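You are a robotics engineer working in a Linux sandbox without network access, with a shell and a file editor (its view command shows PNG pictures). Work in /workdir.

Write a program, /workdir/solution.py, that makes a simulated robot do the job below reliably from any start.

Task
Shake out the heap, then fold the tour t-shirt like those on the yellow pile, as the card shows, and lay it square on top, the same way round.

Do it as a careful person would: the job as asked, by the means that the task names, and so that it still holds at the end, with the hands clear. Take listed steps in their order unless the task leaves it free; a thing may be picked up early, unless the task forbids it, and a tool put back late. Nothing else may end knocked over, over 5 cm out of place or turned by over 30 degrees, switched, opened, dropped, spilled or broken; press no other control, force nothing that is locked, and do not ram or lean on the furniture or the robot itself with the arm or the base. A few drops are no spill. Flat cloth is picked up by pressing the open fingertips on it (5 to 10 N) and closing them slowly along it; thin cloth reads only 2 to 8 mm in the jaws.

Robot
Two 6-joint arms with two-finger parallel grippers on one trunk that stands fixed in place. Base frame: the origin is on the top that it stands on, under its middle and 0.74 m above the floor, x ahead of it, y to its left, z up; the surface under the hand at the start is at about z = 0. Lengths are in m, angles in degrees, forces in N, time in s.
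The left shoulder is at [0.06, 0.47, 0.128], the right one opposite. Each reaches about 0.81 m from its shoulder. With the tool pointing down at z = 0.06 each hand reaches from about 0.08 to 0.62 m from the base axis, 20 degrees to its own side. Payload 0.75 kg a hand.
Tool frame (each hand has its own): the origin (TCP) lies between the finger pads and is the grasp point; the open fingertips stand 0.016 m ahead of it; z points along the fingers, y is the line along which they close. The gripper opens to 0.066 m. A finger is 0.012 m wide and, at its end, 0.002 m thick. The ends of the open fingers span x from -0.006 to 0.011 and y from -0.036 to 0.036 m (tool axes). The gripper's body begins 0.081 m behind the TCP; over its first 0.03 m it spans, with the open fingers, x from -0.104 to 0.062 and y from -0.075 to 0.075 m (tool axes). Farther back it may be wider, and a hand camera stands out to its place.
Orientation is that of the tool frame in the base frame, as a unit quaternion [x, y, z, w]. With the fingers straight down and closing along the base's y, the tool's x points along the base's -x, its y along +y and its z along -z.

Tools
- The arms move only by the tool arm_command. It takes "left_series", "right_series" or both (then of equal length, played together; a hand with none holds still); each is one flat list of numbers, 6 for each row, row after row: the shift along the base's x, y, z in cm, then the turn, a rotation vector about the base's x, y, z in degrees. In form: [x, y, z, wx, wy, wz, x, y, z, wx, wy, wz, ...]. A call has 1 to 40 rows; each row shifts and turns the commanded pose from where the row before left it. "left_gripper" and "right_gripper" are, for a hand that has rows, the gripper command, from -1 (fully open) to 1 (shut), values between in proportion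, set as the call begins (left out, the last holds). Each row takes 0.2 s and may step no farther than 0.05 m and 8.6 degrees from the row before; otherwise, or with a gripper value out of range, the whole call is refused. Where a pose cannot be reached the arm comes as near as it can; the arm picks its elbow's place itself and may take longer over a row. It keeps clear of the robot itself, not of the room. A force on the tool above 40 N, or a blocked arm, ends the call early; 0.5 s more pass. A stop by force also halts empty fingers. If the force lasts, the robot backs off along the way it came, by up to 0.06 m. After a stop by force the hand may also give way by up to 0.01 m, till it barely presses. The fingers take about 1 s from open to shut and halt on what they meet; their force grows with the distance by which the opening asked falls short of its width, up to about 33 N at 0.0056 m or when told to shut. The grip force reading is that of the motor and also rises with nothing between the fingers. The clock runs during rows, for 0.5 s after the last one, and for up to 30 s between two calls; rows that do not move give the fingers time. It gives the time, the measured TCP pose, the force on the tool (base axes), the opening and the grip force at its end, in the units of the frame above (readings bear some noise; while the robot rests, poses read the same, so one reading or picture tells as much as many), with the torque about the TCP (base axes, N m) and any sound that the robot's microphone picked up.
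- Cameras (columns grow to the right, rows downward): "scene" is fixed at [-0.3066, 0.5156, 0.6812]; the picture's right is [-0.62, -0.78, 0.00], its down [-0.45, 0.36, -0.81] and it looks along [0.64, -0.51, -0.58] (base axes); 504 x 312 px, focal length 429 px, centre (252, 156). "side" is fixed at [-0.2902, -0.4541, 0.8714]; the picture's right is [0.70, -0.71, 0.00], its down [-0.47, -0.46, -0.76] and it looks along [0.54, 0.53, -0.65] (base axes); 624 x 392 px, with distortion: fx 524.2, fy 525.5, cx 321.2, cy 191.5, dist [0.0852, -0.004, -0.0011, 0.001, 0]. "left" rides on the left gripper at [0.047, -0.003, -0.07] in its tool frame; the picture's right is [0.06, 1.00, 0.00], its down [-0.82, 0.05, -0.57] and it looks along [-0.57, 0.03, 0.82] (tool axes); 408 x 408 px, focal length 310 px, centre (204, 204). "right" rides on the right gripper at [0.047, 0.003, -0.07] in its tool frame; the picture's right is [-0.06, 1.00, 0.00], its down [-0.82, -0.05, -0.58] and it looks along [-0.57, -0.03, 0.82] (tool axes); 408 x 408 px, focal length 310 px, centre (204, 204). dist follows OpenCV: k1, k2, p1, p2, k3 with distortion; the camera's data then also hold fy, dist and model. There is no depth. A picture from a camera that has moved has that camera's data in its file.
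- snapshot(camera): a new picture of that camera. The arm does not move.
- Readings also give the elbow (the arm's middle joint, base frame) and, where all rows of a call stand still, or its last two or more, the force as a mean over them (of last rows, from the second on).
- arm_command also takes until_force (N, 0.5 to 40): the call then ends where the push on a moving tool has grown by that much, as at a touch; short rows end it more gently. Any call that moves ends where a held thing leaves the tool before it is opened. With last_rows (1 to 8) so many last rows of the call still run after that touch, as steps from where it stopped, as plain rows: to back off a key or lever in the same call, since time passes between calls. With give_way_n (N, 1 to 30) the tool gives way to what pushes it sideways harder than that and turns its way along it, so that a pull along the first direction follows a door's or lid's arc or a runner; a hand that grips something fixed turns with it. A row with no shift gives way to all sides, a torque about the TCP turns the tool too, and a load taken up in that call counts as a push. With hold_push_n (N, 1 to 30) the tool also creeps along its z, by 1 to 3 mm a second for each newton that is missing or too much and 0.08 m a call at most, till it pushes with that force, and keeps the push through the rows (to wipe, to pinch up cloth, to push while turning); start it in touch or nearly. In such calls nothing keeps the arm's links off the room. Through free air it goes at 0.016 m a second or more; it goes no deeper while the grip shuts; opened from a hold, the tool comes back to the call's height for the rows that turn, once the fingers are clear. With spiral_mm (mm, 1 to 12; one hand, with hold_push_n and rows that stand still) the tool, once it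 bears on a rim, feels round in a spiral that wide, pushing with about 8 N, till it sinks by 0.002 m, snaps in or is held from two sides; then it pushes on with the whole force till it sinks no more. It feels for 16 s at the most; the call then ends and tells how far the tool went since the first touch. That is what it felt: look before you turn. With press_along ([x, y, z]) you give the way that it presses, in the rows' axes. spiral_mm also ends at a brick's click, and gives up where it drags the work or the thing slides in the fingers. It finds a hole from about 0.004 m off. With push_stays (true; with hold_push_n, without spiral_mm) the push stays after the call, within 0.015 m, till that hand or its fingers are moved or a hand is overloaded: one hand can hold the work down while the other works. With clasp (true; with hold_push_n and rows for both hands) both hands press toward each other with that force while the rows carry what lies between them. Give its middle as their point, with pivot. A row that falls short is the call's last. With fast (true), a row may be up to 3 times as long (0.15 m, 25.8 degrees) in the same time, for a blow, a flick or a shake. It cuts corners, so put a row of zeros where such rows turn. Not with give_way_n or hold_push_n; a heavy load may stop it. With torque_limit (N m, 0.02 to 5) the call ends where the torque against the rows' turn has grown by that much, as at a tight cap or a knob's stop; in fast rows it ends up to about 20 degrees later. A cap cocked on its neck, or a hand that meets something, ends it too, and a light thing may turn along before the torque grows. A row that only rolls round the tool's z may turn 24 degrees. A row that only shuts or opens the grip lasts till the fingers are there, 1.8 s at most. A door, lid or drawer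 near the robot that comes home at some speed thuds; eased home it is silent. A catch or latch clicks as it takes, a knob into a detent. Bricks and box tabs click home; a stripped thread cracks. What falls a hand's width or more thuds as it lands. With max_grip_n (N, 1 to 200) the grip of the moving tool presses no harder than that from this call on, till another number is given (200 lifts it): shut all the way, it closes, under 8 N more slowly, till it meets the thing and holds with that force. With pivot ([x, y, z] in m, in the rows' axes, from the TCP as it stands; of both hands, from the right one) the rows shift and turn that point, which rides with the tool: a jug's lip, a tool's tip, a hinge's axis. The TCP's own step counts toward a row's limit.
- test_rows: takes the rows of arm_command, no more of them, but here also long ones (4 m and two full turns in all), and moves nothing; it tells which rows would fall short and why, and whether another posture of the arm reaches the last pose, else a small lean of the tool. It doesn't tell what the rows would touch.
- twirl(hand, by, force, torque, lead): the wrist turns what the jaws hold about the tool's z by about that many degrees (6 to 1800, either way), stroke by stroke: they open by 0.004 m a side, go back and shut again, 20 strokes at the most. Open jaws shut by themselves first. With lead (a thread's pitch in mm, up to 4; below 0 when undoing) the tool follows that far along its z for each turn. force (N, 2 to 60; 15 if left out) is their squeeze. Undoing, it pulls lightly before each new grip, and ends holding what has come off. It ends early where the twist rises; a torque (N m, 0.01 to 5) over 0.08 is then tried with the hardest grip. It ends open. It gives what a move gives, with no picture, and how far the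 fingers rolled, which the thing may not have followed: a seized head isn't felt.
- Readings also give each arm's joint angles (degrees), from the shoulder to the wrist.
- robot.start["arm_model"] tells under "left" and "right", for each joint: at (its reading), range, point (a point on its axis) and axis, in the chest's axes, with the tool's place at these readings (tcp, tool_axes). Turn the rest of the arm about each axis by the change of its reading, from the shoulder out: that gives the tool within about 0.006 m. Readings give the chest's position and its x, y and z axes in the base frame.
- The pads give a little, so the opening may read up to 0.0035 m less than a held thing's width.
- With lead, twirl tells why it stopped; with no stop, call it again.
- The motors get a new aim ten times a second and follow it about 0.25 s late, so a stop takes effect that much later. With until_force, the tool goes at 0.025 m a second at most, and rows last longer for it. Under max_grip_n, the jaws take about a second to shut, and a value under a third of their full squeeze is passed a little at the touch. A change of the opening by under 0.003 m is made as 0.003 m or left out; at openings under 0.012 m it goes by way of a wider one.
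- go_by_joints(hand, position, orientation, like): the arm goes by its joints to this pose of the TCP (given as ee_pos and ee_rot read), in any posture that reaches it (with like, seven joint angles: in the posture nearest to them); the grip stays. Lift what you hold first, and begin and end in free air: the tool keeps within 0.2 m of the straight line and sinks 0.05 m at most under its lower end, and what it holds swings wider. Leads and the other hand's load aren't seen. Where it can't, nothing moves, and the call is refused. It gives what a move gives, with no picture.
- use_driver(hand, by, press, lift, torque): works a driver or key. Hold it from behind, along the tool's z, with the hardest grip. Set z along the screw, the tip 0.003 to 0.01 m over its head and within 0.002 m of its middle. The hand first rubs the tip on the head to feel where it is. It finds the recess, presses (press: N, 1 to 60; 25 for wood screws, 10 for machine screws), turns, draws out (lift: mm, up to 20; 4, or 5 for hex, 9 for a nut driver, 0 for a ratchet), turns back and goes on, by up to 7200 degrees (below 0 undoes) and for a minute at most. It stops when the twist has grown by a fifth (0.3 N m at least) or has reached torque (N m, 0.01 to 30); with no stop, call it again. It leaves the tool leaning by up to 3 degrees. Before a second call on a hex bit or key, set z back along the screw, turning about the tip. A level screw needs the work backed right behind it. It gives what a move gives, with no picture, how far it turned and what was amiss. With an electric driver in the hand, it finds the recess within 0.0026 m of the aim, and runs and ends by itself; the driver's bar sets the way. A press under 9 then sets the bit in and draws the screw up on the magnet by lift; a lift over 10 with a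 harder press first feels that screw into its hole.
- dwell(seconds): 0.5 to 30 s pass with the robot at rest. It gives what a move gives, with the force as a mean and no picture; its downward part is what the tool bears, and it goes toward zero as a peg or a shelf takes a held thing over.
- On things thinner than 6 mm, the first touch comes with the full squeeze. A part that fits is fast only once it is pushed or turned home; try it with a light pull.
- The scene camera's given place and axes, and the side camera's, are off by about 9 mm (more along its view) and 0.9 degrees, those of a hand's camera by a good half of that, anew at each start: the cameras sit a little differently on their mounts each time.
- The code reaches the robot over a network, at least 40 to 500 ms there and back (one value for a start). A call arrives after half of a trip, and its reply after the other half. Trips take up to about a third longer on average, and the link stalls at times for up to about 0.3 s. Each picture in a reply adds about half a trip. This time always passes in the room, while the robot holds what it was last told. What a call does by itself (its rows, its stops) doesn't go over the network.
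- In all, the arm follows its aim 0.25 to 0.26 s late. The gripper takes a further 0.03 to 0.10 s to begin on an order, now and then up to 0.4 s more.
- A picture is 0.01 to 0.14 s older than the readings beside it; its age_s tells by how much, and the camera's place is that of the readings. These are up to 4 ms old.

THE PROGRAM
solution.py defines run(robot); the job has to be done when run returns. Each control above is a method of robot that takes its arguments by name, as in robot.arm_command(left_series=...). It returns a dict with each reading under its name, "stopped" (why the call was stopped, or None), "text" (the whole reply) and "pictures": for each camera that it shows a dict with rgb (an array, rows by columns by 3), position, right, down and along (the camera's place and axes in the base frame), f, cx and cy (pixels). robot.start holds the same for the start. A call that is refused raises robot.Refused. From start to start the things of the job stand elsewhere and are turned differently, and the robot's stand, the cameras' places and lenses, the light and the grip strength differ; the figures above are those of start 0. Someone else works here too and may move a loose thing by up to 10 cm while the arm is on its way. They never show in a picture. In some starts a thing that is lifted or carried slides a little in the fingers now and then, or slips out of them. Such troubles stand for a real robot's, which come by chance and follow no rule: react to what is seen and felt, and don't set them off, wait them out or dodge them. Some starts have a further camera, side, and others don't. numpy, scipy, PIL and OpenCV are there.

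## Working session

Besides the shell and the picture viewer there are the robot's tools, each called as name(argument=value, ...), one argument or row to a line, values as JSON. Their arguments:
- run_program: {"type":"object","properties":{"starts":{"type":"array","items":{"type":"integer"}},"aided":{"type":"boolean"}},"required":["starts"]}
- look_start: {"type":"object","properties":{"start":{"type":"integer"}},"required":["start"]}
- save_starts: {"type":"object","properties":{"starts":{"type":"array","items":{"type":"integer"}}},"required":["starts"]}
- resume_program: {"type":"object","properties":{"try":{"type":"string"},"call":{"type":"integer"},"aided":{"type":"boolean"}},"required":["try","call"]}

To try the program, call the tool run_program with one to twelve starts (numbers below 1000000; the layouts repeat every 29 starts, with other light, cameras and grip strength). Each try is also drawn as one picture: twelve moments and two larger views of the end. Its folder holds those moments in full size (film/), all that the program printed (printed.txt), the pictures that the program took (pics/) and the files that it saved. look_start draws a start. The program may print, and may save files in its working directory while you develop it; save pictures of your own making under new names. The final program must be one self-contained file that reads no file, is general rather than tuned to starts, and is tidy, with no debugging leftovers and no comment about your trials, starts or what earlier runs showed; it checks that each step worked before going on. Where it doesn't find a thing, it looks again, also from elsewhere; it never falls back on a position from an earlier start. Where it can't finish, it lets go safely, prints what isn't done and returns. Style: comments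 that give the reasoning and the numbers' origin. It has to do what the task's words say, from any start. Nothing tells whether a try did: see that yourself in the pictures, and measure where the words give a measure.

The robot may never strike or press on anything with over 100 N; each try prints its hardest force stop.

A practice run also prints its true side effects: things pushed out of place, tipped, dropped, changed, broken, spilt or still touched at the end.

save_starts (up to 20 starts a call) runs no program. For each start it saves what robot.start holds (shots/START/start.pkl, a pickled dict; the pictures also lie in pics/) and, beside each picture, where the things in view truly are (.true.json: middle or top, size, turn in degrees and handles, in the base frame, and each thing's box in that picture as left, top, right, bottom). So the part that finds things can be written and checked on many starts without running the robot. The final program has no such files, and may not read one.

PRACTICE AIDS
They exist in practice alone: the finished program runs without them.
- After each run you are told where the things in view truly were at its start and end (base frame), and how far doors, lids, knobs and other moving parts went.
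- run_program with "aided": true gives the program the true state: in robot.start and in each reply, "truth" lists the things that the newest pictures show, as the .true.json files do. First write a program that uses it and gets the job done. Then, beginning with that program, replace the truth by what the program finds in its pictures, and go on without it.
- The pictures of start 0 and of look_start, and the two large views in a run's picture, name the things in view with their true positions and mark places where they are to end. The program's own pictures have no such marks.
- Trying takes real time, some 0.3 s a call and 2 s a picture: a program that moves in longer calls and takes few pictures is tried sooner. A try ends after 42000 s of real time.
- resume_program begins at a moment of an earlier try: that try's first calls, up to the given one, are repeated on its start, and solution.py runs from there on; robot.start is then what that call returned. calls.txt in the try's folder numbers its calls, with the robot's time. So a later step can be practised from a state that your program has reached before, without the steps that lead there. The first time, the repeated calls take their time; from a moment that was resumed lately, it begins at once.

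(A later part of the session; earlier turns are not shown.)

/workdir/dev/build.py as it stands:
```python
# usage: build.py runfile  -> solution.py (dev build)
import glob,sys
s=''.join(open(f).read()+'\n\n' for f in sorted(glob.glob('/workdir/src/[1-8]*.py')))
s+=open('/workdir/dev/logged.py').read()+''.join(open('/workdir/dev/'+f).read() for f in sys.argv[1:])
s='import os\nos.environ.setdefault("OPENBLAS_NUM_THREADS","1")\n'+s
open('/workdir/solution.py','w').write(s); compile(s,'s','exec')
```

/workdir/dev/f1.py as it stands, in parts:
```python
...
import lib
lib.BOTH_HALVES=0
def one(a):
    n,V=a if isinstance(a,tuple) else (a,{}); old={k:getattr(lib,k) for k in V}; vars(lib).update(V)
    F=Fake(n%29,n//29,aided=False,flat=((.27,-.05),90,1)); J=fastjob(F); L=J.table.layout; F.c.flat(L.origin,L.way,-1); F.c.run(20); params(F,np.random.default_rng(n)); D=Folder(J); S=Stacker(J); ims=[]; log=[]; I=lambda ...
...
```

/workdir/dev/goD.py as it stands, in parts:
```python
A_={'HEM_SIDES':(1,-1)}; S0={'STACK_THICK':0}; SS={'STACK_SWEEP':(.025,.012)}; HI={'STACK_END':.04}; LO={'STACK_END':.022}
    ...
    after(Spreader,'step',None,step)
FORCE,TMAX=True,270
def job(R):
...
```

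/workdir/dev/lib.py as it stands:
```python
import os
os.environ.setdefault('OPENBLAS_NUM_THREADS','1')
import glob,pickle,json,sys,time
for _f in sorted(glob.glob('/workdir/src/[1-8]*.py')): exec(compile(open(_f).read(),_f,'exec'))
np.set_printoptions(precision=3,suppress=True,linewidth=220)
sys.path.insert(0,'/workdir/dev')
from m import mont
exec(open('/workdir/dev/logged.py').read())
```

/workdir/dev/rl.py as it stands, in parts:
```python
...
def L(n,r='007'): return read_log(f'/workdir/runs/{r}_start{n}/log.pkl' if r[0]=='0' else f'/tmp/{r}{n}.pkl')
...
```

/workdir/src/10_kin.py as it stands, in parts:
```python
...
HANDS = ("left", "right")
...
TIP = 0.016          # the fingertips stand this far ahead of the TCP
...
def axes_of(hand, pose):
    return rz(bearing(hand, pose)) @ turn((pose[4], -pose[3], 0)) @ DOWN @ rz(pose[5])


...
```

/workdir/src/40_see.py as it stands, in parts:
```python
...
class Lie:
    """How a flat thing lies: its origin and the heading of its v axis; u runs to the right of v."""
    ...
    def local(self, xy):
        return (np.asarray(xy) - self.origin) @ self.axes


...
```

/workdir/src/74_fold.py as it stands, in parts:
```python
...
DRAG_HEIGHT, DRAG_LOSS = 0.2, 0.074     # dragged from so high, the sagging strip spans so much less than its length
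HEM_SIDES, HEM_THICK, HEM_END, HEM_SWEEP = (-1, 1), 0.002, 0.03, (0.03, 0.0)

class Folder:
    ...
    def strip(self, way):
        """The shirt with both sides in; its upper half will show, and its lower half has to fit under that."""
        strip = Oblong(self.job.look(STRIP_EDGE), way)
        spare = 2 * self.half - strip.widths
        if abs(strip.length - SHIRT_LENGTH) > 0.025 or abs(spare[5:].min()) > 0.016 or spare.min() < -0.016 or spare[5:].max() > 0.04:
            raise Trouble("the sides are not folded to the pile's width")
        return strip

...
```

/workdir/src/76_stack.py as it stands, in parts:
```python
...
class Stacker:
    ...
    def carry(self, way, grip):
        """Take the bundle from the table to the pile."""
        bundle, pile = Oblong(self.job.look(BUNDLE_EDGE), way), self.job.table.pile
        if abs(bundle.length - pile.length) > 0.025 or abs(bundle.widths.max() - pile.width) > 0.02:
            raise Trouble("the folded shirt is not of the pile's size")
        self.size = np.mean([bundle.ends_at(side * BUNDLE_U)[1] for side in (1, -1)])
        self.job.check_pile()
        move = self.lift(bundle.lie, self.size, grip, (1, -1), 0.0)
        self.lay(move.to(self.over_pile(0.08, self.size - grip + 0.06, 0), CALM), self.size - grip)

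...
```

View /workdir/view/a.jpg

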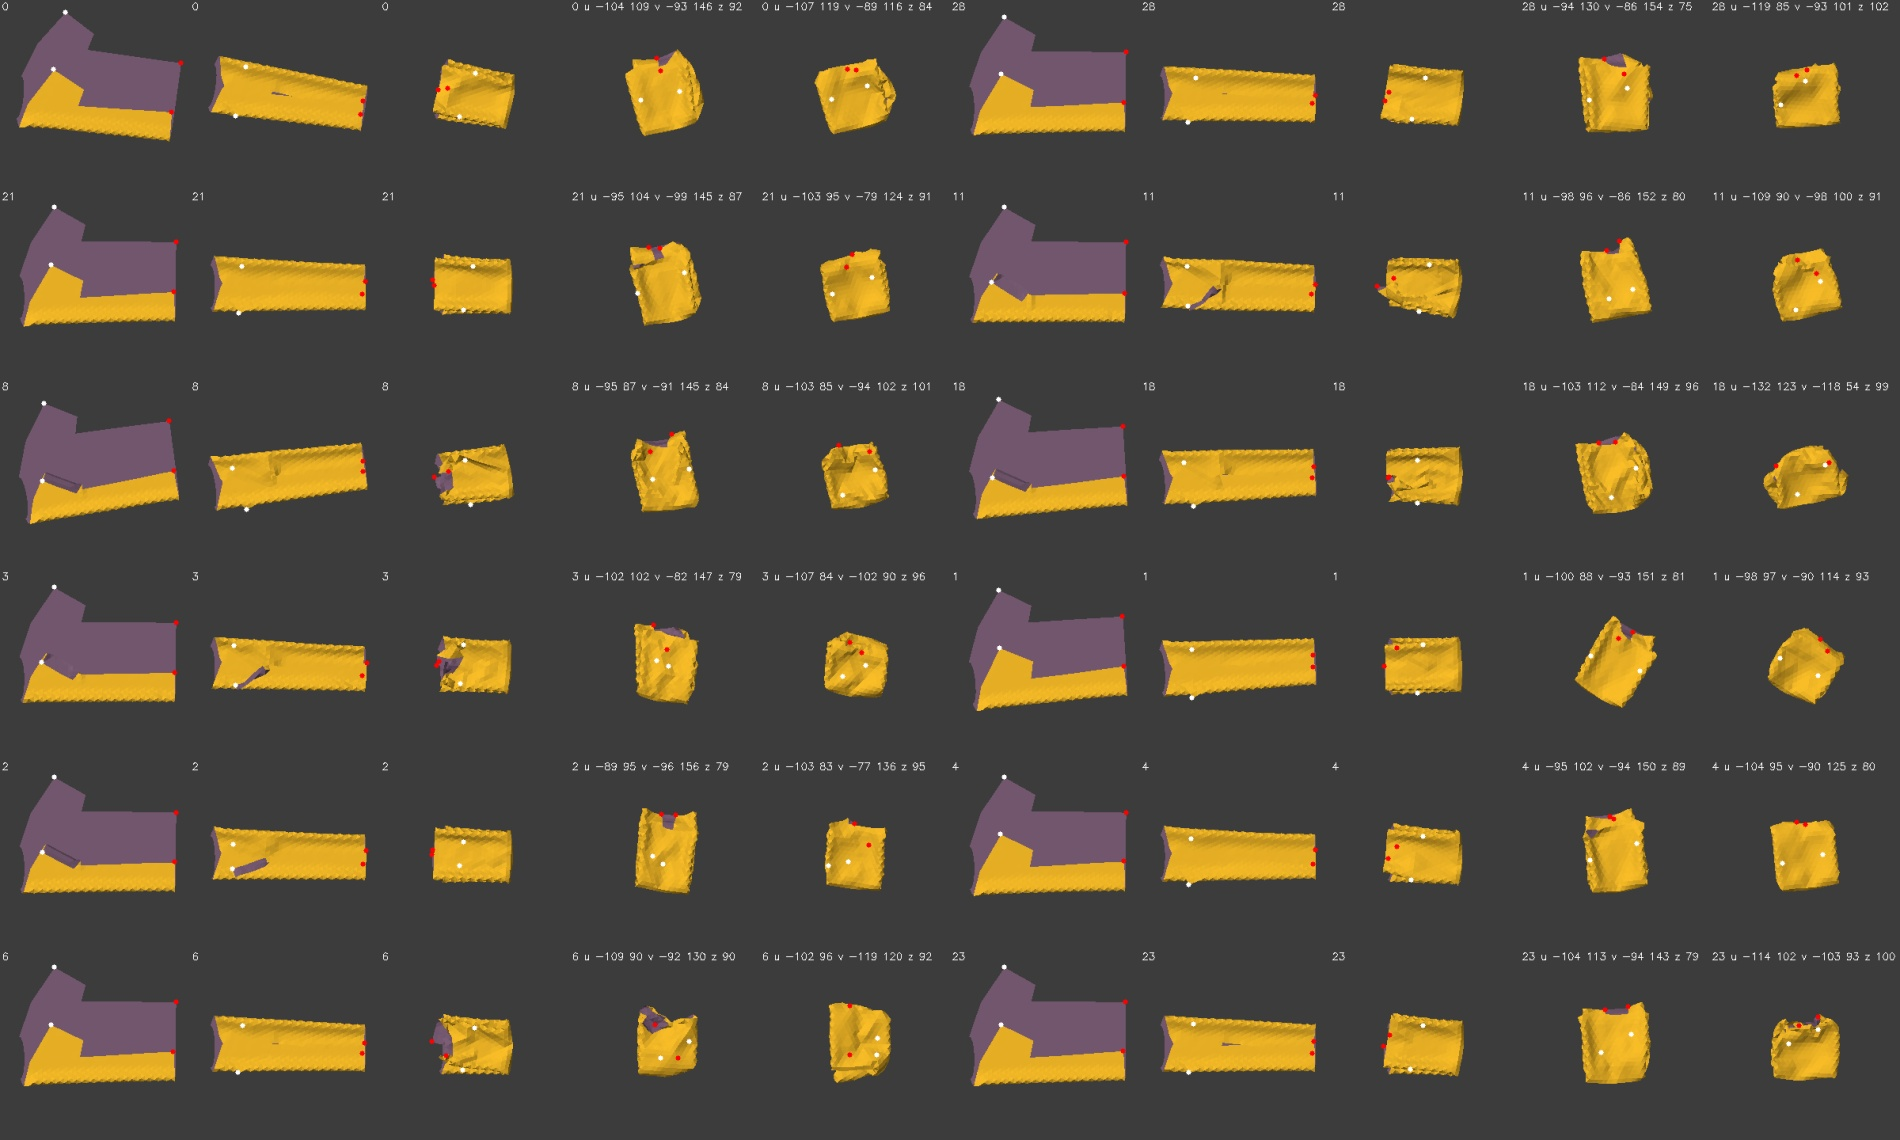

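```bash
cd /workdir; diff src_C/60_hands.py src/60_hands.py | head -150; python3 - <<'EOF'
import sys; sys.path.insert(0,'/workdir/dev')
from rl import *
for r,n in(('010',8),('f',0)):
    G=L(n,r); k=0
    for i,e in enumerate(G):
        if e[0]=='note' and e[3][0]=='look' and e[3][1].startswith('side'):
            sp=[x for x in G[:i] if x[0]=='note' and x[3][0]=='spread'][-1][4]; lie=Lie(*sp['lie'])
            for key in('pinch','release'):
                p=[x for x in G[:i] if x[0]=='note' and x[3][0]==key][-1][4]['pose']
                print(r,e[3][1],key,[lie.local((p[h][:3]+TIP*axes_of(h,p[h])[:,2])[:2]) for h in HANDS])
            print('   corners',lie.local(np.array(e[4]['truth']['own_corners'])[:,:2]).round(3).tolist())
EOF
```

```text
5,6c5
< COMB = 0.03         # takes the rear one of the opened fingers past the flap that they held
< STILL_CLOSE = False
---
> CORNER_GRIP, CORNER_OPENING = 0.024, 0.034
12c11,12
<     The closing line may be skewed from that heading by the angles given, at a cost.
---
>     The closing line may be skewed from that heading by the angles given, at a cost. The outer
>     fingertip comes down to the height, and the inner one stays higher by the cloth's thickness.
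15c15
<     def __init__(self, inner, outward, opening, skews, height=0.0):
---
>     def __init__(self, inner, outward, opening, skews, height=0.0, thickness=0.0):
17c17
<         self.skews, self.height = skews, height
---
>         self.skews, self.height, self.thickness = skews, height, thickness
23c23
<         Both fingertips have to bear, so the tool may lean about its closing line only.
---
>         Both fingertips have to bear, so the tool is free to lean about its closing line only.
27c27,28
<             middle = self.inner + toward(self.outward + skew) * self.opening / 2
---
>             middle = at(self.inner + toward(self.outward + skew) * self.opening / 2, self.height)
>             tilt = turn(at(toward(self.outward + skew + 90), 0) * np.degrees(self.thickness / self.opening))
29c30
<                 upright = rz(self.outward + skew + flip) @ DOWN
---
>                 upright = tilt @ rz(self.outward + skew + flip) @ DOWN
31c32
<                     pose = touching(hand, at(middle, self.height), turn(upright[:, 1] * lean) @ upright, self.opening)
---
>                     pose = touching(hand, middle, turn(upright[:, 1] * lean) @ upright, self.opening)
40,41c41,42
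< def edge_spot(point, outward, grip, slack=30):
<     """A pinch across an edge, which lifts it as a small flap and leaves no lasting crease.
---
> def edge_spot(point, outward, grip, thickness, height=0.0):
>     """A pinch across a straight edge, which lifts all its plies as a small flap and leaves no lasting crease.
45,48c46,47
<     return Spot(point - toward(outward) * grip, outward, min(grip + 0.01, FULL_OPENING), range(-slack, slack + 1, 15))
< 
< 
< CORNER_GRIP, CORNER_OPENING = 0.024, 0.034
---
>     return Spot(point - toward(outward) * grip, outward, min(grip + 0.01, FULL_OPENING), range(-50, 51, 10),
>                 height, thickness)
74a74,84
> def backward_lean(hand, point, way, most):
>     """The lean that points the fingers as far back from a heading as the arm reaches; leaning across it helps."""
>     local = rz(bearing(hand, point))[:2, :2]
>     across = toward(way + 90) * np.sign(toward(way + 90) @ local[:, 0])
>     leans = [side * across - back * toward(way) for back in range(most, -46, -5) for side in (0, ACROSS / 2, ACROSS)]
>     return next((lean for lean in leans if beyond(hand, place(point + TIP * UP, *(lean @ local)), 3) == 0), leans[-1])
> 
> 
> ACROSS = 30
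> 
> 
88,90c98,105
<         idle = {h: PARK[h] for h in HANDS if h not in spots and not arms.holds(h)}
<         move = arms.move().to({**idle, **raised(poses, 0.09)}).to(raised(poses, 0.012), rows=2)
<         move.to(raised(poses, 0.001 - PRESS), rows=1).wait(ROW)
---
>         move, above = arms.move(), raised(poses, 0.09)
>         if len(poses) == 2 and length(poses["left"][:2] - poses["right"][:2]) < 0.27:
>             # A rolling wrist trails the rest of its arm, so the hands finish rolling well apart.
>             move.to({h: p + np.r_[0.05 * unit(p[:2] - above[OTHER[h]][:2]), 0.03, 0, 0, 0] for h, p in above.items()})
>             move.wait(2 * ROW).to(above, rows=2)
>         else:
>             move.to({**{h: PARK[h] for h in HANDS if not arms.holds(h)}, **above})
>         move.straight(raised(poses, 0.012), 2).straight(raised(poses, 0.001 - PRESS), 1).wait(ROW)
92c107
<             raise Trouble("a hand met something on its way to the cloth")
---
>             raise Missed("a hand met something on its way to the cloth")
95,99c110
<         if STILL_CLOSE:
<             arms.move().to(raised(poses, -PRESS), rows=1).run()
<             arms.move().wait(ROW).run({h: 0 for h in spots})
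<         else:
<             arms.move().to(raised(poses, -PRESS - 0.0005), rows=round(seconds / ROW)).run({h: 0 for h in spots})
---
>         arms.move().straight(raised(poses, -PRESS - 0.0005), round(seconds / ROW)).run({h: 0 for h in spots})
102c113,114
<         self.check(*spots)
---
>         if not all(map(arms.holds, spots)):
>             raise Missed("a pinch came up empty")
106c118
<             raise Trouble(self.arms.reply["stopped"] or "the cloth is not held")
---
>             raise Trouble(self.arms.reply["stopped"] or "the cloth has slipped out")
123c135
<     def pair(self, centre, way, span, z, tilt=0.0, lean=(0.0, 0.0), squared=1.0):
---
>     def pair(self, centre, way, span, z, tilt=0.0, leans=(0.0, 0.0), squared=1.0):
131c143
<                 for h, k in zip(HANDS, (1, -1))}
---
>                 for h, k, lean in zip(HANDS, (1, -1), np.broadcast_to(leans, (2, 2)))}
133,134c145,146
<     def let_go(self, hands=HANDS, onward=None):
<         """Open a little and draw the fingers back off the cloth, after combing its flap flat if a heading is given."""
---
>     def let_go(self, hands=HANDS, sweep=None):
>         """Open a little and draw the fingers back off the cloth; a sweep before that unrolls the flap they held."""
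139,140c151,152
<             if onward is not None and COMB:
<                 move.wait(ROW).by(at(COMB * toward(onward), 0), low, rows=2)
---
>             if sweep is not None:
>                 move.wait(ROW).by(sweep, low, rows=2)
010 side-1 pinch [array([-0.264,  0.355]), array([-0.147,  0.037])]
010 side-1 release [array([0.033, 0.37 ]), array([-0.017,  0.026])]
   corners [[0.146, -0.001], [-0.011, 0.025], [0.029, 0.382], [0.231, 0.352]]
010 side1 pinch [array([0.248, 0.352]), array([0.165, 0.019])]
010 side1 release [array([-0.033,  0.371]), array([0.017, 0.026])]
   corners [[0.001, 0.018], [-0.008, 0.034], [0.042, 0.391], [-0.049, 0.385]]
f side-1 pinch [array([-0.262,  0.356]), array([-0.156,  0.024])]
f side-1 release [array([0.042, 0.371]), array([-0.009,  0.027])]
   corners [[0.15, -0.006], [0.025, 0.006], [0.093, 0.377], [0.256, 0.357]]
f side1 pinch [array([0.263, 0.359]), array([0.165, 0.025])]
f side1 release [array([-0.042,  0.371]), array([0.009, 0.027])]
   corners [[-0.015, 0.01], [0.049, 0.01], [0.067, 0.384], [-0.073, 0.383]]
```

```bash
cd /workdir; python3 - <<'EOF'
s=open('src/74_fold.py').read()
s=s.replace("abs(spare[5:].min()) > 0.016 or spare.min() < -0.016 or spare[5:].max() > 0.04:","abs(spare[5:].min()) > 0.016 + SLACK or spare.min() < -0.016 - SLACK or spare[5:].max() > 0.04 + SLACK:")
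s=s.replace("HEM_SIDES, HEM_THICK,","SLACK = 0.0\nHEM_SIDES, HEM_THICK,")
open('src/74_fold.py','w').write(s)
s=open('src/76_stack.py').read()
s=s.replace("> 0.025 or abs(bundle.widths.max() - pile.width) > 0.02:","> 0.025 + SLACK or abs(bundle.widths.max() - pile.width) > 0.02 + SLACK:")
open('src/76_stack.py','w').write(s)
s=open('dev/goD.py').read()
a=s.index('LANES='); b=s.index('def mm')
s=s[:a]+'''F_={'HEM_SHORT':-.006}
LANES={0:{**LO,**F_},28:{**A_,**LO,**SS},21:{**A_,'HEM_SWEEP':None,**HI,**F_},11:{'HEM_END':.04,**HI,**SS},8:{**A_,'HEM_END':.04,**S0,**F_},18:{'ACROSS':0,'HEM_SWEEP':(.035,.015),**S0,**SS},
 3:{**A_,'HEM_END':.022,'HEM_SWEEP':(.035,.015),**SS},1:{'HEM_END':.022,'HEM_GRIP':.026,**LO,**S0},2:{**A_,'HEM_GRIP':.026,**HI,**S0},4:{'HEM_GRIP':.038,**SS,**F_},6:{**A_,'HEM_GRIP':.038,'ACROSS':0,**LO,**F_},23:{'HEM_SWEEP':None,**HI,**SS,**F_}}
'''+s[b:]
s=s.replace('FORCE,TMAX=True,270','FORCE,TMAX,SLACK=True,250,.015')
open('dev/goD.py','w').write(s)
EOF
cd dev; python3 - <<'EOF'
import subprocess
s=open('goD.py').read().replace('250,.015','250,.06')+'\nBOTH_HALVES=0\n'
open('/tmp/goX.py','w').write(s)
EOF
time python3 tryB.py /tmp/goX.py "[0,28]"; python3 rl.py f "[0,28]"; python3 build.py goD.py
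```

```text
28 {'overstretch': (0.016, 87.1), 'arms': (0.001, 211.5)}
0 {'overstretch': (0.004, 135.7), 'arms': (0.025, 186.4)}
== 0 wall 2 min sim 303: cal(0,0.00) L[ 0.22] m0.19 22:P[l2.0] 314 36:P[l2.0] 523 47:P[r2.0] L[keep 0.62] m0.77 64:P[l2.0] L[ 0.84] m1.18^ sleeve 83:P[l2.0] 495 95:P[r2.0] L[keep 0.68] m0.85^ 112:P[l2.0] L[ 0.97] m1.33 side 132:P[l2.0 r2.0] L[ 1.00] m1.70 m1.70 152:P[l2.0 r2.0] L[side- 0.68] m0.99 m0.99 165:P[l2.0 r2.0] L[side1 0.39] O459[130, 146, 166] 181:P[l2.0 r2.0] c[0, 0] L[hem 0.26] O263[168, 182, 152] pile1 205:P[l2.0 r2.0] L[end 0.24] T(the print does not show on top) pile0 back 233:P[l2.0] 143 248:P[l2.0] 167 262:P[l2.0] 447 276:P[l2.0] 470 287:P[r2.0] L[keep 0.52] m0.37^ L[ 0.52] m0.39^ END tmax
== 28 wall 2 min sim 330: cal(0,0.00) L[ 0.18] m0.16 21:P[l2.0] 261 35:P[l2.0] 512 47:P[r2.0] L[keep 0.62] m0.67 63:P[l2.0] L[ 0.95] m1.21^ side 83:P[l2.0 r2.0] L[ 1.00] m1.52 side 103:P[l2.0 r2.0] L[ 1.00] m1.53 side 123:P[l2.0 r2.0] L[ 1.00] m1.53^ side 142:P[l2.0 r2.0] L[ 1.00] m1.51 side 162:P[l2.0 r2.0] L[ 1.00] m1.59 m1.59 182:P[l2.0 r2.0] L[side- 0.69] m0.93 m0.93 196:P[l2.0 r2.0] L[side1 0.39] O460[138, 144, 154] 210:P[l2.0 r2.0] c[-15, -33] L[hem 0.24] O252[168, 175, 169] pile1 232:P[l2.0 r2.0] L[end 0.23] T(the print does not show on top) pile0 back 261:P[l2.0] 216 276:P[l2.0] 480 289:P[l2.0] 473 303:P[l2.0] 463 314:P[r2.0] L[keep 0.38] m0.30 L[ 0.38] m0.32 END tmax
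real	1m53.905s
user	3m38.388s
sys	0m0.838s
```

run_program(
  starts=[0,28,21,11,8,18,3,1,2,4,6,23],
  aided=true,
)

```text
start 0: the program ran to its end; ended at 272 s after 137 calls; force stops 0; side effects: tour tee is still touched; picture: runs/011_start0/film.png
truly, at the start (base frame, m): tour t-shirt middle [0.127, 0.139, 0.035], its own corners (two of the hem, then the upper outer ends) [[0.102, 0.199, 0.001], [0.149, 0.148, 0.001], [0.115, 0.033, 0.002], [0.087, 0.115, 0.001]], the middle of its top edge [0.106, 0.124, 0.078], 17% lying open; orange patch plug middle [0.278, -0.539, 0.007], turned 11.0 degrees; orange patch plug middle [0.242, -0.539, 0.007], turned 172.0 degrees; red patch plug middle [0.203, -0.539, 0.007], turned 8.0 degrees; orange patch lead middle [0.26, -0.65, 0.003]; folding card middle [0.556, -0.136, 0.133], turned -95.0 degrees; folded tour t-shirt middle [0.061, -0.228, 0.031], turned -74.0 degrees
truly, at the end (base frame, m): tour t-shirt middle [0.324, 0.223, 0.01], its own corners (two of the hem, then the upper outer ends) [[0.375, -0.046, 0.002], [0.386, 0.092, 0.017], [0.468, 0.461, 0.002], [0.16, 0.126, 0.01]], the middle of its top edge [0.317, 0.357, 0.002], 45% lying open; folding card middle [0.556, -0.136, 0.133], turned -95.0 degrees; folded tour t-shirt middle [0.061, -0.228, 0.031], turned -74.0 degrees; folded tour t-shirt middle [0.057, -0.235, 0.01], turned -77.0 degrees

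start 28: the program ran to its end; ended at 272 s after 137 calls; force stops 0; side effects: none; picture: runs/011_start28/film.png
truly, at the start (base frame, m): tour t-shirt middle [0.177, 0.189, 0.035], its own corners (two of the hem, then the upper outer ends) [[0.152, 0.249, 0.001], [0.199, 0.198, 0.001], [0.165, 0.083, 0.002], [0.137, 0.165, 0.001]], the middle of its top edge [0.156, 0.174, 0.078], 17% lying open; orange patch plug middle [0.328, -0.489, 0.007], turned 11.0 degrees; orange patch plug middle [0.292, -0.489, 0.007], turned 172.0 degrees; red patch plug middle [0.253, -0.489, 0.007], turned 8.0 degrees; orange patch lead middle [0.31, -0.6, 0.003]; red patch plug middle [0.217, -0.489, 0.007], turned 155.0 degrees; red patch lead middle [0.235, -0.6, 0.003]; folded tour t-shirt middle [0.158, -0.17, 0.031], turned -89.0 degrees; folded tour t-shirt middle [0.153, -0.176, 0.01], turned -92.0 degrees; folding card middle [0.594, -0.083, 0.133], turned -90.0 degrees
truly, at the end (base frame, m): tour t-shirt middle [0.375, 0.142, 0.012], its own corners (two of the hem, then the upper outer ends) [[0.315, 0.317, 0.002], [0.406, 0.387, 0.002], [0.254, 0.072, 0.006], [0.413, -0.041, 0.004]], the middle of its top edge [0.367, -0.043, 0.019], 43% lying open

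start 21: the program ran to its end; ended at 280 s after 173 calls; force stops 0; side effects: none; picture: runs/011_start21/film.png
truly, at the start (base frame, m): tour t-shirt middle [0.177, 0.139, 0.035], its own corners (two of the hem, then the upper outer ends) [[0.152, 0.199, 0.001], [0.199, 0.148, 0.001], [0.165, 0.033, 0.002], [0.137, 0.115, 0.001]], the middle of its top edge [0.156, 0.124, 0.078], 17% lying open; orange patch plug middle [0.328, -0.539, 0.007], turned 11.0 degrees; orange patch plug middle [0.292, -0.539, 0.007], turned 172.0 degrees; red patch plug middle [0.253, -0.539, 0.007], turned 8.0 degrees; red patch plug middle [0.217, -0.539, 0.007], turned 155.0 degrees; orange patch lead middle [0.31, -0.65, 0.003]; red patch lead middle [0.235, -0.65, 0.003]; folded tour t-shirt middle [0.128, -0.231, 0.031], turned -80.0 degrees; folded tour t-shirt middle [0.124, -0.238, 0.01], turned -82.0 degrees; folding card middle [0.625, -0.137, 0.133], turned -88.0 degrees
truly, at the end (base frame, m): tour t-shirt middle [0.352, 0.233, 0.016], its own corners (two of the hem, then the upper outer ends) [[0.412, 0.473, 0.009], [0.374, 0.323, 0.001], [0.374, 0.013, 0.008], [0.247, 0.135, 0.01]], the middle of its top edge [0.358, 0.069, 0.002], 33% lying open; folded tour t-shirt middle [0.129, -0.232, 0.031], turned -80.0 degrees; folded tour t-shirt middle [0.124, -0.238, 0.01], turned -82.0 degrees; folding card middle [0.625, -0.137, 0.133], turned -88.0 degrees

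start 11: the program ran to its end; ended at 254 s after 153 calls; force stops 0; side effects: none; picture: runs/011_start11/film.png
truly, at the start (base frame, m): tour t-shirt middle [0.177, 0.139, 0.035], its own corners (two of the hem, then the upper outer ends) [[0.152, 0.199, 0.001], [0.199, 0.148, 0.001], [0.165, 0.033, 0.002], [0.137, 0.115, 0.001]], the middle of its top edge [0.156, 0.124, 0.078], 17% lying open; orange patch plug middle [0.328, -0.539, 0.007], turned 11.0 degrees; orange patch plug middle [0.292, -0.539, 0.007], turned 172.0 degrees; red patch plug middle [0.253, -0.539, 0.007], turned 8.0 degrees; red patch plug middle [0.217, -0.539, 0.007], turned 155.0 degrees; orange patch lead middle [0.31, -0.65, 0.003]; red patch lead middle [0.235, -0.65, 0.003]; folded tour t-shirt middle [0.177, -0.208, 0.031], turned -76.0 degrees; folded tour t-shirt middle [0.173, -0.215, 0.01], turned -79.0 degrees; folding card middle [0.61, -0.1, 0.133], turned -98.0 degrees
truly, at the end (base frame, m): tour t-shirt middle [0.32, 0.045, 0.014], its own corners (two of the hem, then the upper outer ends) [[0.339, 0.161, 0.007], [0.233, 0.082, 0.022], [0.373, 0.087, 0.01], [0.264, 0.086, 0.009]], the middle of its top edge [0.333, 0.162, 0.002], 24% lying open

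start 8: the program ran to its end; ended at 299 s after 183 calls; force stops 1, the hardest at 40 N; side effects: tour tee is still touched; picture: runs/011_start8/film.png
truly, at the start (base frame, m): tour t-shirt middle [0.177, 0.189, 0.035], its own corners (two of the hem, then the upper outer ends) [[0.152, 0.249, 0.001], [0.199, 0.198, 0.001], [0.165, 0.083, 0.002], [0.137, 0.165, 0.001]], the middle of its top edge [0.156, 0.174, 0.078], 17% lying open; orange patch plug middle [0.328, -0.489, 0.007], turned 11.0 degrees; orange patch plug middle [0.292, -0.489, 0.007], turned 172.0 degrees; red patch plug middle [0.253, -0.489, 0.007], turned 8.0 degrees; orange patch lead middle [0.31, -0.6, 0.003]; red patch plug middle [0.217, -0.489, 0.007], turned 155.0 degrees; red patch lead middle [0.235, -0.6, 0.003]; folded tour t-shirt middle [0.16, -0.22, 0.031], turned -79.0 degrees; folded tour t-shirt middle [0.155, -0.226, 0.01], turned -82.0 degrees
truly, at the end (base frame, m): tour t-shirt middle [0.134, -0.234, 0.055], its own corners (two of the hem, then the upper outer ends) [[0.245, -0.203, 0.07], [0.23, -0.224, 0.06], [0.139, -0.198, 0.054], [0.158, -0.281, 0.05]], the middle of its top edge [0.221, -0.197, 0.071], 25% lying open; folded tour t-shirt middle [0.161, -0.219, 0.031], turned -79.0 degrees; folded tour t-shirt middle [0.156, -0.226, 0.01], turned -82.0 degrees; red patch plug middle [0.253, -0.489, 0.007], turned 8.0 degrees; red patch plug middle [0.217, -0.489, 0.007], turned 155.0 degrees; orange patch plug middle [0.292, -0.489, 0.007], turned 172.0 degrees; orange patch plug middle [0.328, -0.489, 0.007], turned 11.0 degrees; red patch lead middle [0.235, -0.6, 0.003]; orange patch lead middle [0.31, -0.6, 0.003]; folding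 card middle [0.595, -0.045, 0.133], turned -100.0 degrees

start 18: the program ran to its end; ended at 271 s after 125 calls; force stops 0; side effects: none; picture: runs/011_start18/film.png
truly, at the start (base frame, m): tour t-shirt middle [0.186, 0.163, 0.036], its own corners (two of the hem, then the upper outer ends) [[0.259, 0.159, 0.003], [0.174, 0.142, 0.02], [0.17, 0.264, 0.001], [0.24, 0.086, 0.001]], the middle of its top edge [0.093, 0.211, 0.003], 17% lying open; orange patch plug middle [0.328, -0.489, 0.007], turned 11.0 degrees; orange patch plug middle [0.292, -0.489, 0.007], turned 172.0 degrees; red patch plug middle [0.253, -0.489, 0.007], turned 8.0 degrees; orange patch lead middle [0.31, -0.6, 0.003]; red patch plug middle [0.217, -0.489, 0.007], turned 155.0 degrees; red patch lead middle [0.235, -0.6, 0.003]; folded tour t-shirt middle [0.14, -0.222, 0.031], turned -77.0 degrees; folded tour t-shirt middle [0.136, -0.229, 0.01], turned -79.0 degrees
truly, at the end (base frame, m): tour t-shirt middle [0.354, 0.192, 0.008], its own corners (two of the hem, then the upper outer ends) [[0.29, 0.264, 0.001], [0.492, 0.451, 0.014], [0.193, 0.289, 0.003], [0.369, -0.051, 0.007]], the middle of its top edge [0.271, 0.028, 0.002], 54% lying open

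start 3: the program ran to its end; ended at 309 s after 128 calls; force stops 0; side effects: tour tee is still touched; picture: runs/011_start3/film.png
truly, at the start (base frame, m): tour t-shirt middle [0.194, 0.177, 0.036], its own corners (two of the hem, then the upper outer ends) [[0.121, 0.181, 0.003], [0.206, 0.198, 0.02], [0.21, 0.076, 0.001], [0.14, 0.254, 0.001]], the middle of its top edge [0.287, 0.129, 0.003], 17% lying open; orange patch plug middle [0.328, -0.489, 0.007], turned 11.0 degrees; orange patch plug middle [0.292, -0.489, 0.007], turned 172.0 degrees; red patch plug middle [0.253, -0.489, 0.007], turned 8.0 degrees; orange patch lead middle [0.31, -0.6, 0.003]; red patch plug middle [0.217, -0.489, 0.007], turned 155.0 degrees; red patch lead middle [0.235, -0.6, 0.003]; folded tour t-shirt middle [0.153, -0.239, 0.031], turned -97.0 degrees; folded tour t-shirt middle [0.147, -0.244, 0.01], turned -99.0 degrees
truly, at the end (base frame, m): tour t-shirt middle [0.311, 0.148, 0.009], its own corners (two of the hem, then the upper outer ends) [[0.192, -0.014, 0.019], [0.466, -0.063, 0.016], [0.557, 0.265, 0.004], [0.151, 0.262, 0.001]], the middle of its top edge [0.285, 0.264, 0.002], 65% lying open; folding card middle [0.632, -0.092, 0.133], turned -87.0 degrees; folded tour t-shirt middle [0.153, -0.239, 0.031], turned -97.0 degrees; folded tour t-shirt middle [0.147, -0.244, 0.01], turned -99.0 degrees

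start 1: the program ran to its end; ended at 289 s after 163 calls; force stops 0; side effects: tour tee is still touched; picture: runs/011_start1/film.png
truly, at the start (base frame, m): tour t-shirt middle [0.186, 0.163, 0.036], its own corners (two of the hem, then the upper outer ends) [[0.259, 0.159, 0.003], [0.174, 0.142, 0.02], [0.17, 0.264, 0.001], [0.24, 0.086, 0.001]], the middle of its top edge [0.093, 0.211, 0.003], 17% lying open; orange patch plug middle [0.328, -0.489, 0.007], turned 11.0 degrees; orange patch plug middle [0.292, -0.489, 0.007], turned 172.0 degrees; red patch plug middle [0.253, -0.489, 0.007], turned 8.0 degrees; orange patch lead middle [0.31, -0.6, 0.003]; red patch plug middle [0.217, -0.489, 0.007], turned 155.0 degrees; red patch lead middle [0.235, -0.6, 0.003]; folded tour t-shirt middle [0.168, -0.239, 0.031], turned -118.0 degrees; folded tour t-shirt middle [0.16, -0.242, 0.01], turned -121.0 degrees
truly, at the end (base frame, m): tour t-shirt middle [0.319, 0.281, 0.015], its own corners (two of the hem, then the upper outer ends) [[0.344, 0.152, 0.013], [0.341, 0.032, 0.012], [0.25, 0.197, 0.045], [0.413, 0.364, 0.008]], the middle of its top edge [0.331, 0.454, 0.029], 37% lying open; folding card middle [0.598, 0.019, 0.133], turned -94.0 degrees; folded tour t-shirt middle [0.168, -0.24, 0.031], turned -118.0 degrees; folded tour t-shirt middle [0.16, -0.242, 0.01], turned -121.0 degrees; orange patch plug middle [0.292, -0.489, 0.007], turned 172.0 degrees; red patch plug middle [0.253, -0.489, 0.007], turned 8.0 degrees; orange patch plug middle [0.328, -0.489, 0.007], turned 11.0 degrees; red patch plug middle [0.217, -0.489, 0.007], turned 155.0 degrees; orange patch lead middle [0.31, -0.6, 0.003]; red patch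 lead middle [0.235, -0.6, 0.003]

start 2: the program ran to its end; ended at 315 s after 163 calls; force stops 0; side effects: tour tee is still touched; picture: runs/011_start2/film.png
truly, at the start (base frame, m): tour t-shirt middle [0.186, 0.163, 0.036], its own corners (two of the hem, then the upper outer ends) [[0.259, 0.159, 0.003], [0.174, 0.142, 0.02], [0.17, 0.264, 0.001], [0.24, 0.086, 0.001]], the middle of its top edge [0.093, 0.211, 0.003], 17% lying open; orange patch plug middle [0.328, -0.489, 0.007], turned 11.0 degrees; orange patch plug middle [0.292, -0.489, 0.007], turned 172.0 degrees; red patch plug middle [0.253, -0.489, 0.007], turned 8.0 degrees; orange patch lead middle [0.31, -0.6, 0.003]; red patch plug middle [0.217, -0.489, 0.007], turned 155.0 degrees; red patch lead middle [0.235, -0.6, 0.003]; folded tour t-shirt middle [0.12, -0.251, 0.031], turned -95.0 degrees; folded tour t-shirt middle [0.114, -0.257, 0.01], turned -98.0 degrees; folding card middle [0.629, -0.109, 0.133], turned -87.0 degrees
truly, at the end (base frame, m): tour t-shirt middle [0.266, 0.014, 0.011], its own corners (two of the hem, then the upper outer ends) [[0.312, 0.113, 0.029], [0.23, 0.106, 0.004], [0.318, 0.041, 0.005], [0.225, 0.062, 0.01]], the middle of its top edge [0.288, 0.128, 0.005], 27% lying open; folding card middle [0.629, -0.109, 0.133], turned -87.0 degrees; folded tour t-shirt middle [0.12, -0.251, 0.031], turned -95.0 degrees; folded tour t-shirt middle [0.114, -0.257, 0.01], turned -98.0 degrees

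start 4: the program ran to its end; ended at 287 s after 138 calls; force stops 0; side effects: tour tee is still touched; picture: runs/011_start4/film.png
truly, at the start (base frame, m): tour t-shirt middle [0.203, 0.151, 0.035], its own corners (two of the hem, then the upper outer ends) [[0.228, 0.091, 0.001], [0.181, 0.142, 0.001], [0.215, 0.257, 0.002], [0.243, 0.175, 0.001]], the middle of its top edge [0.224, 0.166, 0.078], 17% lying open; orange patch plug middle [0.328, -0.489, 0.007], turned 11.0 degrees; orange patch plug middle [0.292, -0.489, 0.007], turned 172.0 degrees; red patch plug middle [0.253, -0.489, 0.007], turned 8.0 degrees; orange patch lead middle [0.31, -0.6, 0.003]; red patch plug middle [0.217, -0.489, 0.007], turned 155.0 degrees; red patch lead middle [0.235, -0.6, 0.003]; folded tour t-shirt middle [0.156, -0.243, 0.031], turned -81.0 degrees; folded tour t-shirt middle [0.152, -0.25, 0.01], turned -84.0 degrees
truly, at the end (base frame, m): tour t-shirt middle [0.271, 0.029, 0.012], its own corners (two of the hem, then the upper outer ends) [[0.289, 0.144, 0.014], [0.254, 0.139, 0.01], [0.327, 0.061, 0.008], [0.228, 0.061, 0.008]], the middle of its top edge [0.281, 0.133, 0.004], 24% lying open; folding card middle [0.604, -0.077, 0.133], turned -85.0 degrees; folded tour t-shirt middle [0.156, -0.243, 0.031], turned -81.0 degrees; folded tour t-shirt middle [0.152, -0.25, 0.01], turned -84.0 degrees

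start 6: the program ran to its end; ended at 255 s after 129 calls; force stops 0; side effects: none; picture: runs/011_start6/film.png
truly, at the start (base frame, m): tour t-shirt middle [0.194, 0.177, 0.036], its own corners (two of the hem, then the upper outer ends) [[0.121, 0.181, 0.003], [0.206, 0.198, 0.02], [0.21, 0.076, 0.001], [0.14, 0.254, 0.001]], the middle of its top edge [0.287, 0.129, 0.003], 17% lying open; orange patch plug middle [0.328, -0.489, 0.007], turned 11.0 degrees; orange patch plug middle [0.292, -0.489, 0.007], turned 172.0 degrees; red patch plug middle [0.253, -0.489, 0.007], turned 8.0 degrees; orange patch lead middle [0.31, -0.6, 0.003]; red patch plug middle [0.217, -0.489, 0.007], turned 155.0 degrees; red patch lead middle [0.235, -0.6, 0.003]; folded tour t-shirt middle [0.164, -0.195, 0.031], turned -83.0 degrees; folded tour t-shirt middle [0.159, -0.202, 0.01], turned -85.0 degrees
truly, at the end (base frame, m): tour t-shirt middle [0.361, 0.185, 0.009], its own corners (two of the hem, then the upper outer ends) [[0.345, -0.047, 0.013], [0.334, -0.06, 0.011], [0.417, 0.306, 0.012], [0.291, 0.29, 0.027]], the middle of its top edge [0.397, 0.398, 0.002], 45% lying open

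start 23: the program ran to its end; ended at 288 s after 181 calls; force stops 0; side effects: tour tee is still touched; picture: runs/011_start23/film.png
truly, at the start (base frame, m): tour t-shirt middle [0.177, 0.189, 0.035], its own corners (two of the hem, then the upper outer ends) [[0.152, 0.249, 0.001], [0.199, 0.198, 0.001], [0.165, 0.083, 0.002], [0.137, 0.165, 0.001]], the middle of its top edge [0.156, 0.174, 0.078], 17% lying open; orange patch plug middle [0.328, -0.489, 0.007], turned 11.0 degrees; orange patch plug middle [0.292, -0.489, 0.007], turned 172.0 degrees; red patch plug middle [0.253, -0.489, 0.007], turned 8.0 degrees; orange patch lead middle [0.31, -0.6, 0.003]; red patch plug middle [0.217, -0.489, 0.007], turned 155.0 degrees; red patch lead middle [0.235, -0.6, 0.003]; folded tour t-shirt middle [0.106, -0.189, 0.031], turned -83.0 degrees; folded tour t-shirt middle [0.101, -0.195, 0.01], turned -85.0 degrees
truly, at the end (base frame, m): tour t-shirt middle [0.333, 0.249, 0.012], its own corners (two of the hem, then the upper outer ends) [[0.323, 0.086, 0.001], [0.201, 0.003, 0.002], [0.441, 0.146, 0.009], [0.407, 0.374, 0.002]], the middle of its top edge [0.395, 0.418, 0.002], 43% lying open; folded tour t-shirt middle [0.106, -0.189, 0.031], turned -83.0 degrees; folded tour t-shirt middle [0.102, -0.195, 0.01], turned -85.0 degrees; folding card middle [0.598, -0.036, 0.133], turned -98.0 degrees; orange patch plug middle [0.328, -0.489, 0.007], turned 11.0 degrees; orange patch plug middle [0.292, -0.489, 0.007], turned 172.0 degrees
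```

```bash
cd /workdir/dev; python3 rl.py 011
```

```text
== 0 wall 141 min sim 272: cal(1527,0.27) L[ 0.17] m0.23 24:P[l9.0] 197 44:P[l4.7] 509 56:P[r2.5] L[keep 0.57] m0.23 L[ 0.57] m0.35 sleeve 79:P[l2.2] 461 93:P[l2.5] 480 107:P[l3.4] 515 119:P[r2.5] L[keep 0.62] m0.45^ L[ 0.63] m0.46^ sleeve 142:P[l2.5] 487 154:P[r2.5] L[keep 0.63] m0.45 L[ 0.63] m0.47 tip 177:P[l2.2] 506 188:P[r2.2] L[keep 0.53] m0.35 L[ 0.53] m0.36 tip 212:P[l2.5] 496 223:P[r3.1] L[keep 0.31] m0.27 L[ 0.31] m0.23 tip 247:P[l3.4] 521 259:P[r2.2] END wall
== 1 wall 141 min sim 289: cal(1608,0.27) L[ 0.17] m0.18 32:P[l5.2] 238 47:P[l2.2] 477 62:P[l3.0] 500 74:P[r2.6] L[keep 0.63] m0.47 99:P[l2.6] L[ 0.87] m1.00^ side 122:P[l2.6 r2.2] L[ 0.94] m1.17 m1.17 145:P[l4.1 r2.2] L[side- 0.69] m0.68 m0.68 161:P[l2.6 r1.9] L[side1 0.47] O472[179, 181, 192] 178:P[l3.3 r4.4] c[3, 9] L[hem 0.25] O237[186, 193, 189] pile1 209:P[l4.4 r5.6] L[stack 0.24] O233[186, 192, 190] pile1 230:P[l6.7 r5.9] L[end 0.26] T(the print does not show on top) pile0 back 271:P[l6.7] 414 289:P[l3.0] END wall
== 2 wall 142 min sim 315: cal(1732,0.24) L[ 0.17] m0.20 30:P[l7.0] 222 49:P[l2.5] 459 64:P[l2.7] 494 76:P[r3.0] L[keep 0.59] m0.47 L[ 0.59] m0.48 sleeve REACH 102:P[l2.5] 477 117:P[l3.0] 508 129:P[r2.2] L[keep 0.62] m0.45^ 153:P[l2.5] L[ 0.91] m0.90 side 177:P[l2.7 r2.2] L[ 0.91] m0.86 side 200:P[l4.3 r2.2] L[ 0.92] m1.12^ side 223:P[l2.5 r2.5] L[ 0.98] m1.23 m1.23 246:P[l2.5 r2.2] L[side- 0.74] m0.72 m0.72 261:P[l2.2 r2.2] L[side1 0.52] O481[182, 200, 218] 277:P[l4.7 r3.0] c[-23, -4] L[hem 0.27] O236[201, 212, 217] pile1 300:P[l3.7 r0.0] L[stack 0.27] O233[202, 212, 218] pile1 315:P[l4.3 r3.0] END wall
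== 3 wall 142 min sim 309: cal(1749,0.29) L[ 0.17] m0.18 29:P[l9.2] 254 44:P[l3.1] 505 57:P[r2.5] L[keep 0.56] m0.50 77:P[l2.5] L[ 0.63] m0.47^ sleeve 101:P[l2.2] 500 114:P[r2.5] L[keep 0.62] m0.50 134:P[l2.3] L[ 0.95] m1.28^ side 158:P[l3.2 r2.2] L[ 0.90] m0.90 side 181:P[l2.9 r2.3] L[ 0.96] m1.03 side 205:P[l3.2 r2.2] L[ 0.96] m0.98 side 228:P[l1.6 r2.3] L[ 0.89] m0.83^ sleeve 251:P[l2.3] 485 266:P[l2.3] 488 279:P[r2.3] L[keep 0.55] m0.47 299:P[l2.2] END wall
== 4 wall 141 min sim 286: cal(1665,0.34) L[ 0.17] m0.19 37:P[l9.2] 246 58:P[l2.6] 519 71:P[r3.3] L[keep 0.56] m0.43 L[ 0.56] m0.43 tip 100:P[l2.2] 532 113:P[r3.0] L[keep 0.61] m0.58^ 136:P[l1.9] L[ 0.90] m0.97 side 162:P[l2.2 r1.9] L[ 0.95] m1.14 m1.14 187:P[l2.2 r2.2] L[side- 0.74] m0.75 m0.75 205:P[l2.2 r2.6] L[side1 0.50] O471[176, 198, 212] 227:P[l3.7 r4.1] c[8, -4] L[hem 0.26] O231[198, 206, 210] pile1 260:P[l4.1 r4.8] L[stack 0.26] O230[198, 206, 214] pile1 286:P[l4.4 r4.4] END wall
== 6 wall 95 min sim 254: cal(1459,0.36) L[ 0.17] m0.17 29:P[l10.8] 251 44:P[l2.9] 451 59:P[l3.1] 435 75:P[l3.1] 500 88:P[r3.1] L[keep 0.67] m0.63 108:P[l1.9] L[ 0.85] m0.82^ side 131:P[l2.6 r3.6] L[ 0.88] m0.72^ side 155:P[l1.9 r2.4] L[ 0.91] m0.99 m0.99 184:P[l2.9 r2.2] L[side- 0.69] m0.58 m0.58 200:P[l2.9 r1.9] L[side1 0.45] O471[172, 166, 176] STOP(stopped in row 17 (left hand): the arm w) 214:P[l47.8 r47.8] L[hem 0.45] O470[173, 167, 177] T(the sides are not folded to the pile's w) pile1 L[ 0.45] m0.48 tip 231:P[l0.0] T(a pinch came up empty) L[ 0.45] m0.48 tip 240:P[l0.0] T(a pinch came up empty) L[ 0.45] m0.48 tip 250:P[l0.0] T(a pinch came up empty) L[ 0.45] m0.49 END tmax
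== 8 wall 143 min sim 299: cal(1567,0.31) L[ 0.17] m0.22 26:P[l9.9] 221 42:P[l2.4] 515 54:P[r2.0] L[keep 0.58] m0.50 L[ 0.58] m0.53 sleeve REACH REACH 76:P[l0.0] T(a pinch came up empty) L[ 0.58] m0.52 tip 87:P[l2.7] 488 99:P[r2.7] L[keep 0.57] m0.42^ 118:P[l2.0] L[ 0.83] m0.60 side 146:P[l2.7 r1.7] L[ 0.95] m1.15 m1.15 STOP(stopped in row 4 (left hand): the force ) 169:P[l2.6 r2.4] L[side- 0.73] m0.75 m0.75 185:P[l3.1 r2.7] L[side1 0.49] O475[174, 188, 216] 205:P[l6.3 r3.6] c[-7, -5] L[hem 0.27] O232[195, 206, 215] pile1 229:P[l5.3 r3.1] L[stack 0.26] O228[196, 209, 215] pile1 249:P[l6.6 r3.7] L[stack 0.26] O226[197, 207, 214] pile1 272:P[l7.5 r7.0] L[end 0.26] off[4, -26] th37 out[0, 17, 16, 2] 299:P[l6.8 r4.6] END wall
== 11 wall 112 min sim 254: cal(1535,0.28) L[ 0.17] m0.19 26:P[l7.2] 266 40:P[l4.2] 511 53:P[r2.7] L[keep 0.65] m0.55 76:P[l2.7] L[ 0.85] m0.92^ side 98:P[l2.7 r1.5] L[ 0.87] m0.78 side 121:P[l2.7 r2.3] L[ 0.92] m0.95 m0.95 148:P[l2.3 r2.3] L[side- 0.70] m0.71 m0.71 163:P[l2.7 r2.3] L[side1 0.47] O484[166, 173, 204] 179:P[l2.3 r3.4] c[-18, -3] L[hem 0.25] O236[188, 194, 204] pile1 205:P[l1.9 r3.4] L[stack 0.25] O232[184, 194, 204] pile1 228:P[l6.1 r4.2] L[stack 0.25] O228[186, 198, 204] pile1 247:P[l4.6 r4.6] T(a hand has the shoulder without the hem) L[ 0.24] m0.35 END tmax
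== 18 wall 131 min sim 271: cal(1618,0.27) L[ 0.17] m0.20 26:P[l6.1] 233 46:P[l3.2] 449 61:P[l1.7] 497 74:P[r3.1] L[keep 0.54] m0.46^ L[ 0.54] m0.53^ sleeve 99:P[l1.9] 491 112:P[r2.0] L[keep 0.63] m0.50 L[ 0.63] m0.48 tip 140:P[l5.3] 481 154:P[l3.2] 470 169:P[l2.4] 480 182:P[r1.9] L[keep 0.52] m0.37 L[ 0.52] m0.35 tip 206:P[l2.6] 463 226:P[l2.6] 451 241:P[l3.1] 494 254:P[r2.0] L[keep 0.55] m0.37^ L[ 0.54] m0.38^ END tmax
== 21 wall 141 min sim 280: cal(1370,0.30) L[ 0.17] m0.17 26:P[l9.1] 230 46:P[l4.2] 528 58:P[r2.3] L[keep 0.45] m0.41 L[ 0.45] m0.42 tip 81:P[l2.0] 504 93:P[r2.0] L[keep 0.55] m0.42^ 111:P[l2.0] L[ 0.85] m0.69 side 134:P[l2.6 r2.5] L[ 0.95] m0.98 m0.99 156:P[l2.5 r2.9] L[side- 0.73] m0.74 m0.74 170:P[l3.0 r2.5] L[side1 0.50] O476[177, 195, 209] 188:P[l3.8 r3.2] c[-11, -5] L[hem 0.26] O236[196, 204, 210] pile1 215:P[l3.4 r3.4] L[stack 0.26] O232[196, 202, 210] pile1 235:P[l5.5 r6.2] L[end 0.24] T(the print does not show on top) pile0 back 269:P[l6.2] 420 280:P[l30.0] END wall
== 23 wall 142 min sim 288: cal(1651,0.35) L[ 0.17] m0.17 28:P[l9.5] 221 44:P[l3.8] 504 56:P[r2.3] L[keep 0.67] m0.63 L[ 0.67] m0.60 sleeve 87:P[l2.7] 531 100:P[r2.3] L[keep 0.60] m0.41^ 120:P[l2.5] L[ 0.94] m1.03 m1.04 143:P[l2.3 r2.1] L[side- 0.71] m0.70 m0.70 159:P[l2.5 r2.7] L[side1 0.49] O474[173, 188, 211] 176:P[l4.0 r3.8] c[0, -6] L[hem 0.25] O231[194, 200, 198] pile1 201:P[l3.4 r4.4] L[stack 0.25] O230[194, 203, 201] pile1 222:P[l4.4 r4.2] L[stack 0.25] O226[194, 203, 204] pile1 246:P[l5.3 r7.1] L[end 0.24] T(the print does not show on top) pile0 back 279:P[l6.9] END wall
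== 28 wall 138 min sim 272: cal(1634,0.27) L[ 0.17] m0.20 25:P[l9.2] 225 39:P[l1.9] 551 51:P[r1.9] L[keep 0.54] m0.36 L[ 0.54] m0.37 tip 74:P[l2.7] 488 86:P[r2.2] L[keep 0.37] m0.30 L[ 0.37] m0.31 tip 110:P[l2.4] 511 122:P[r1.9] L[keep 0.58] m0.42 L[ 0.58] m0.41 tip 146:P[l2.4] 477 161:P[l3.5] 464 176:P[l3.5] 457 188:P[r2.4] L[keep 0.44] m0.49 L[ 0.44] m0.50 tip 210:P[l2.4] 452 228:P[l4.1] 466 243:P[l2.4] 451 255:P[r4.9] L[keep 0.43] m0.28 L[ 0.43] m0.30 END tmax
```

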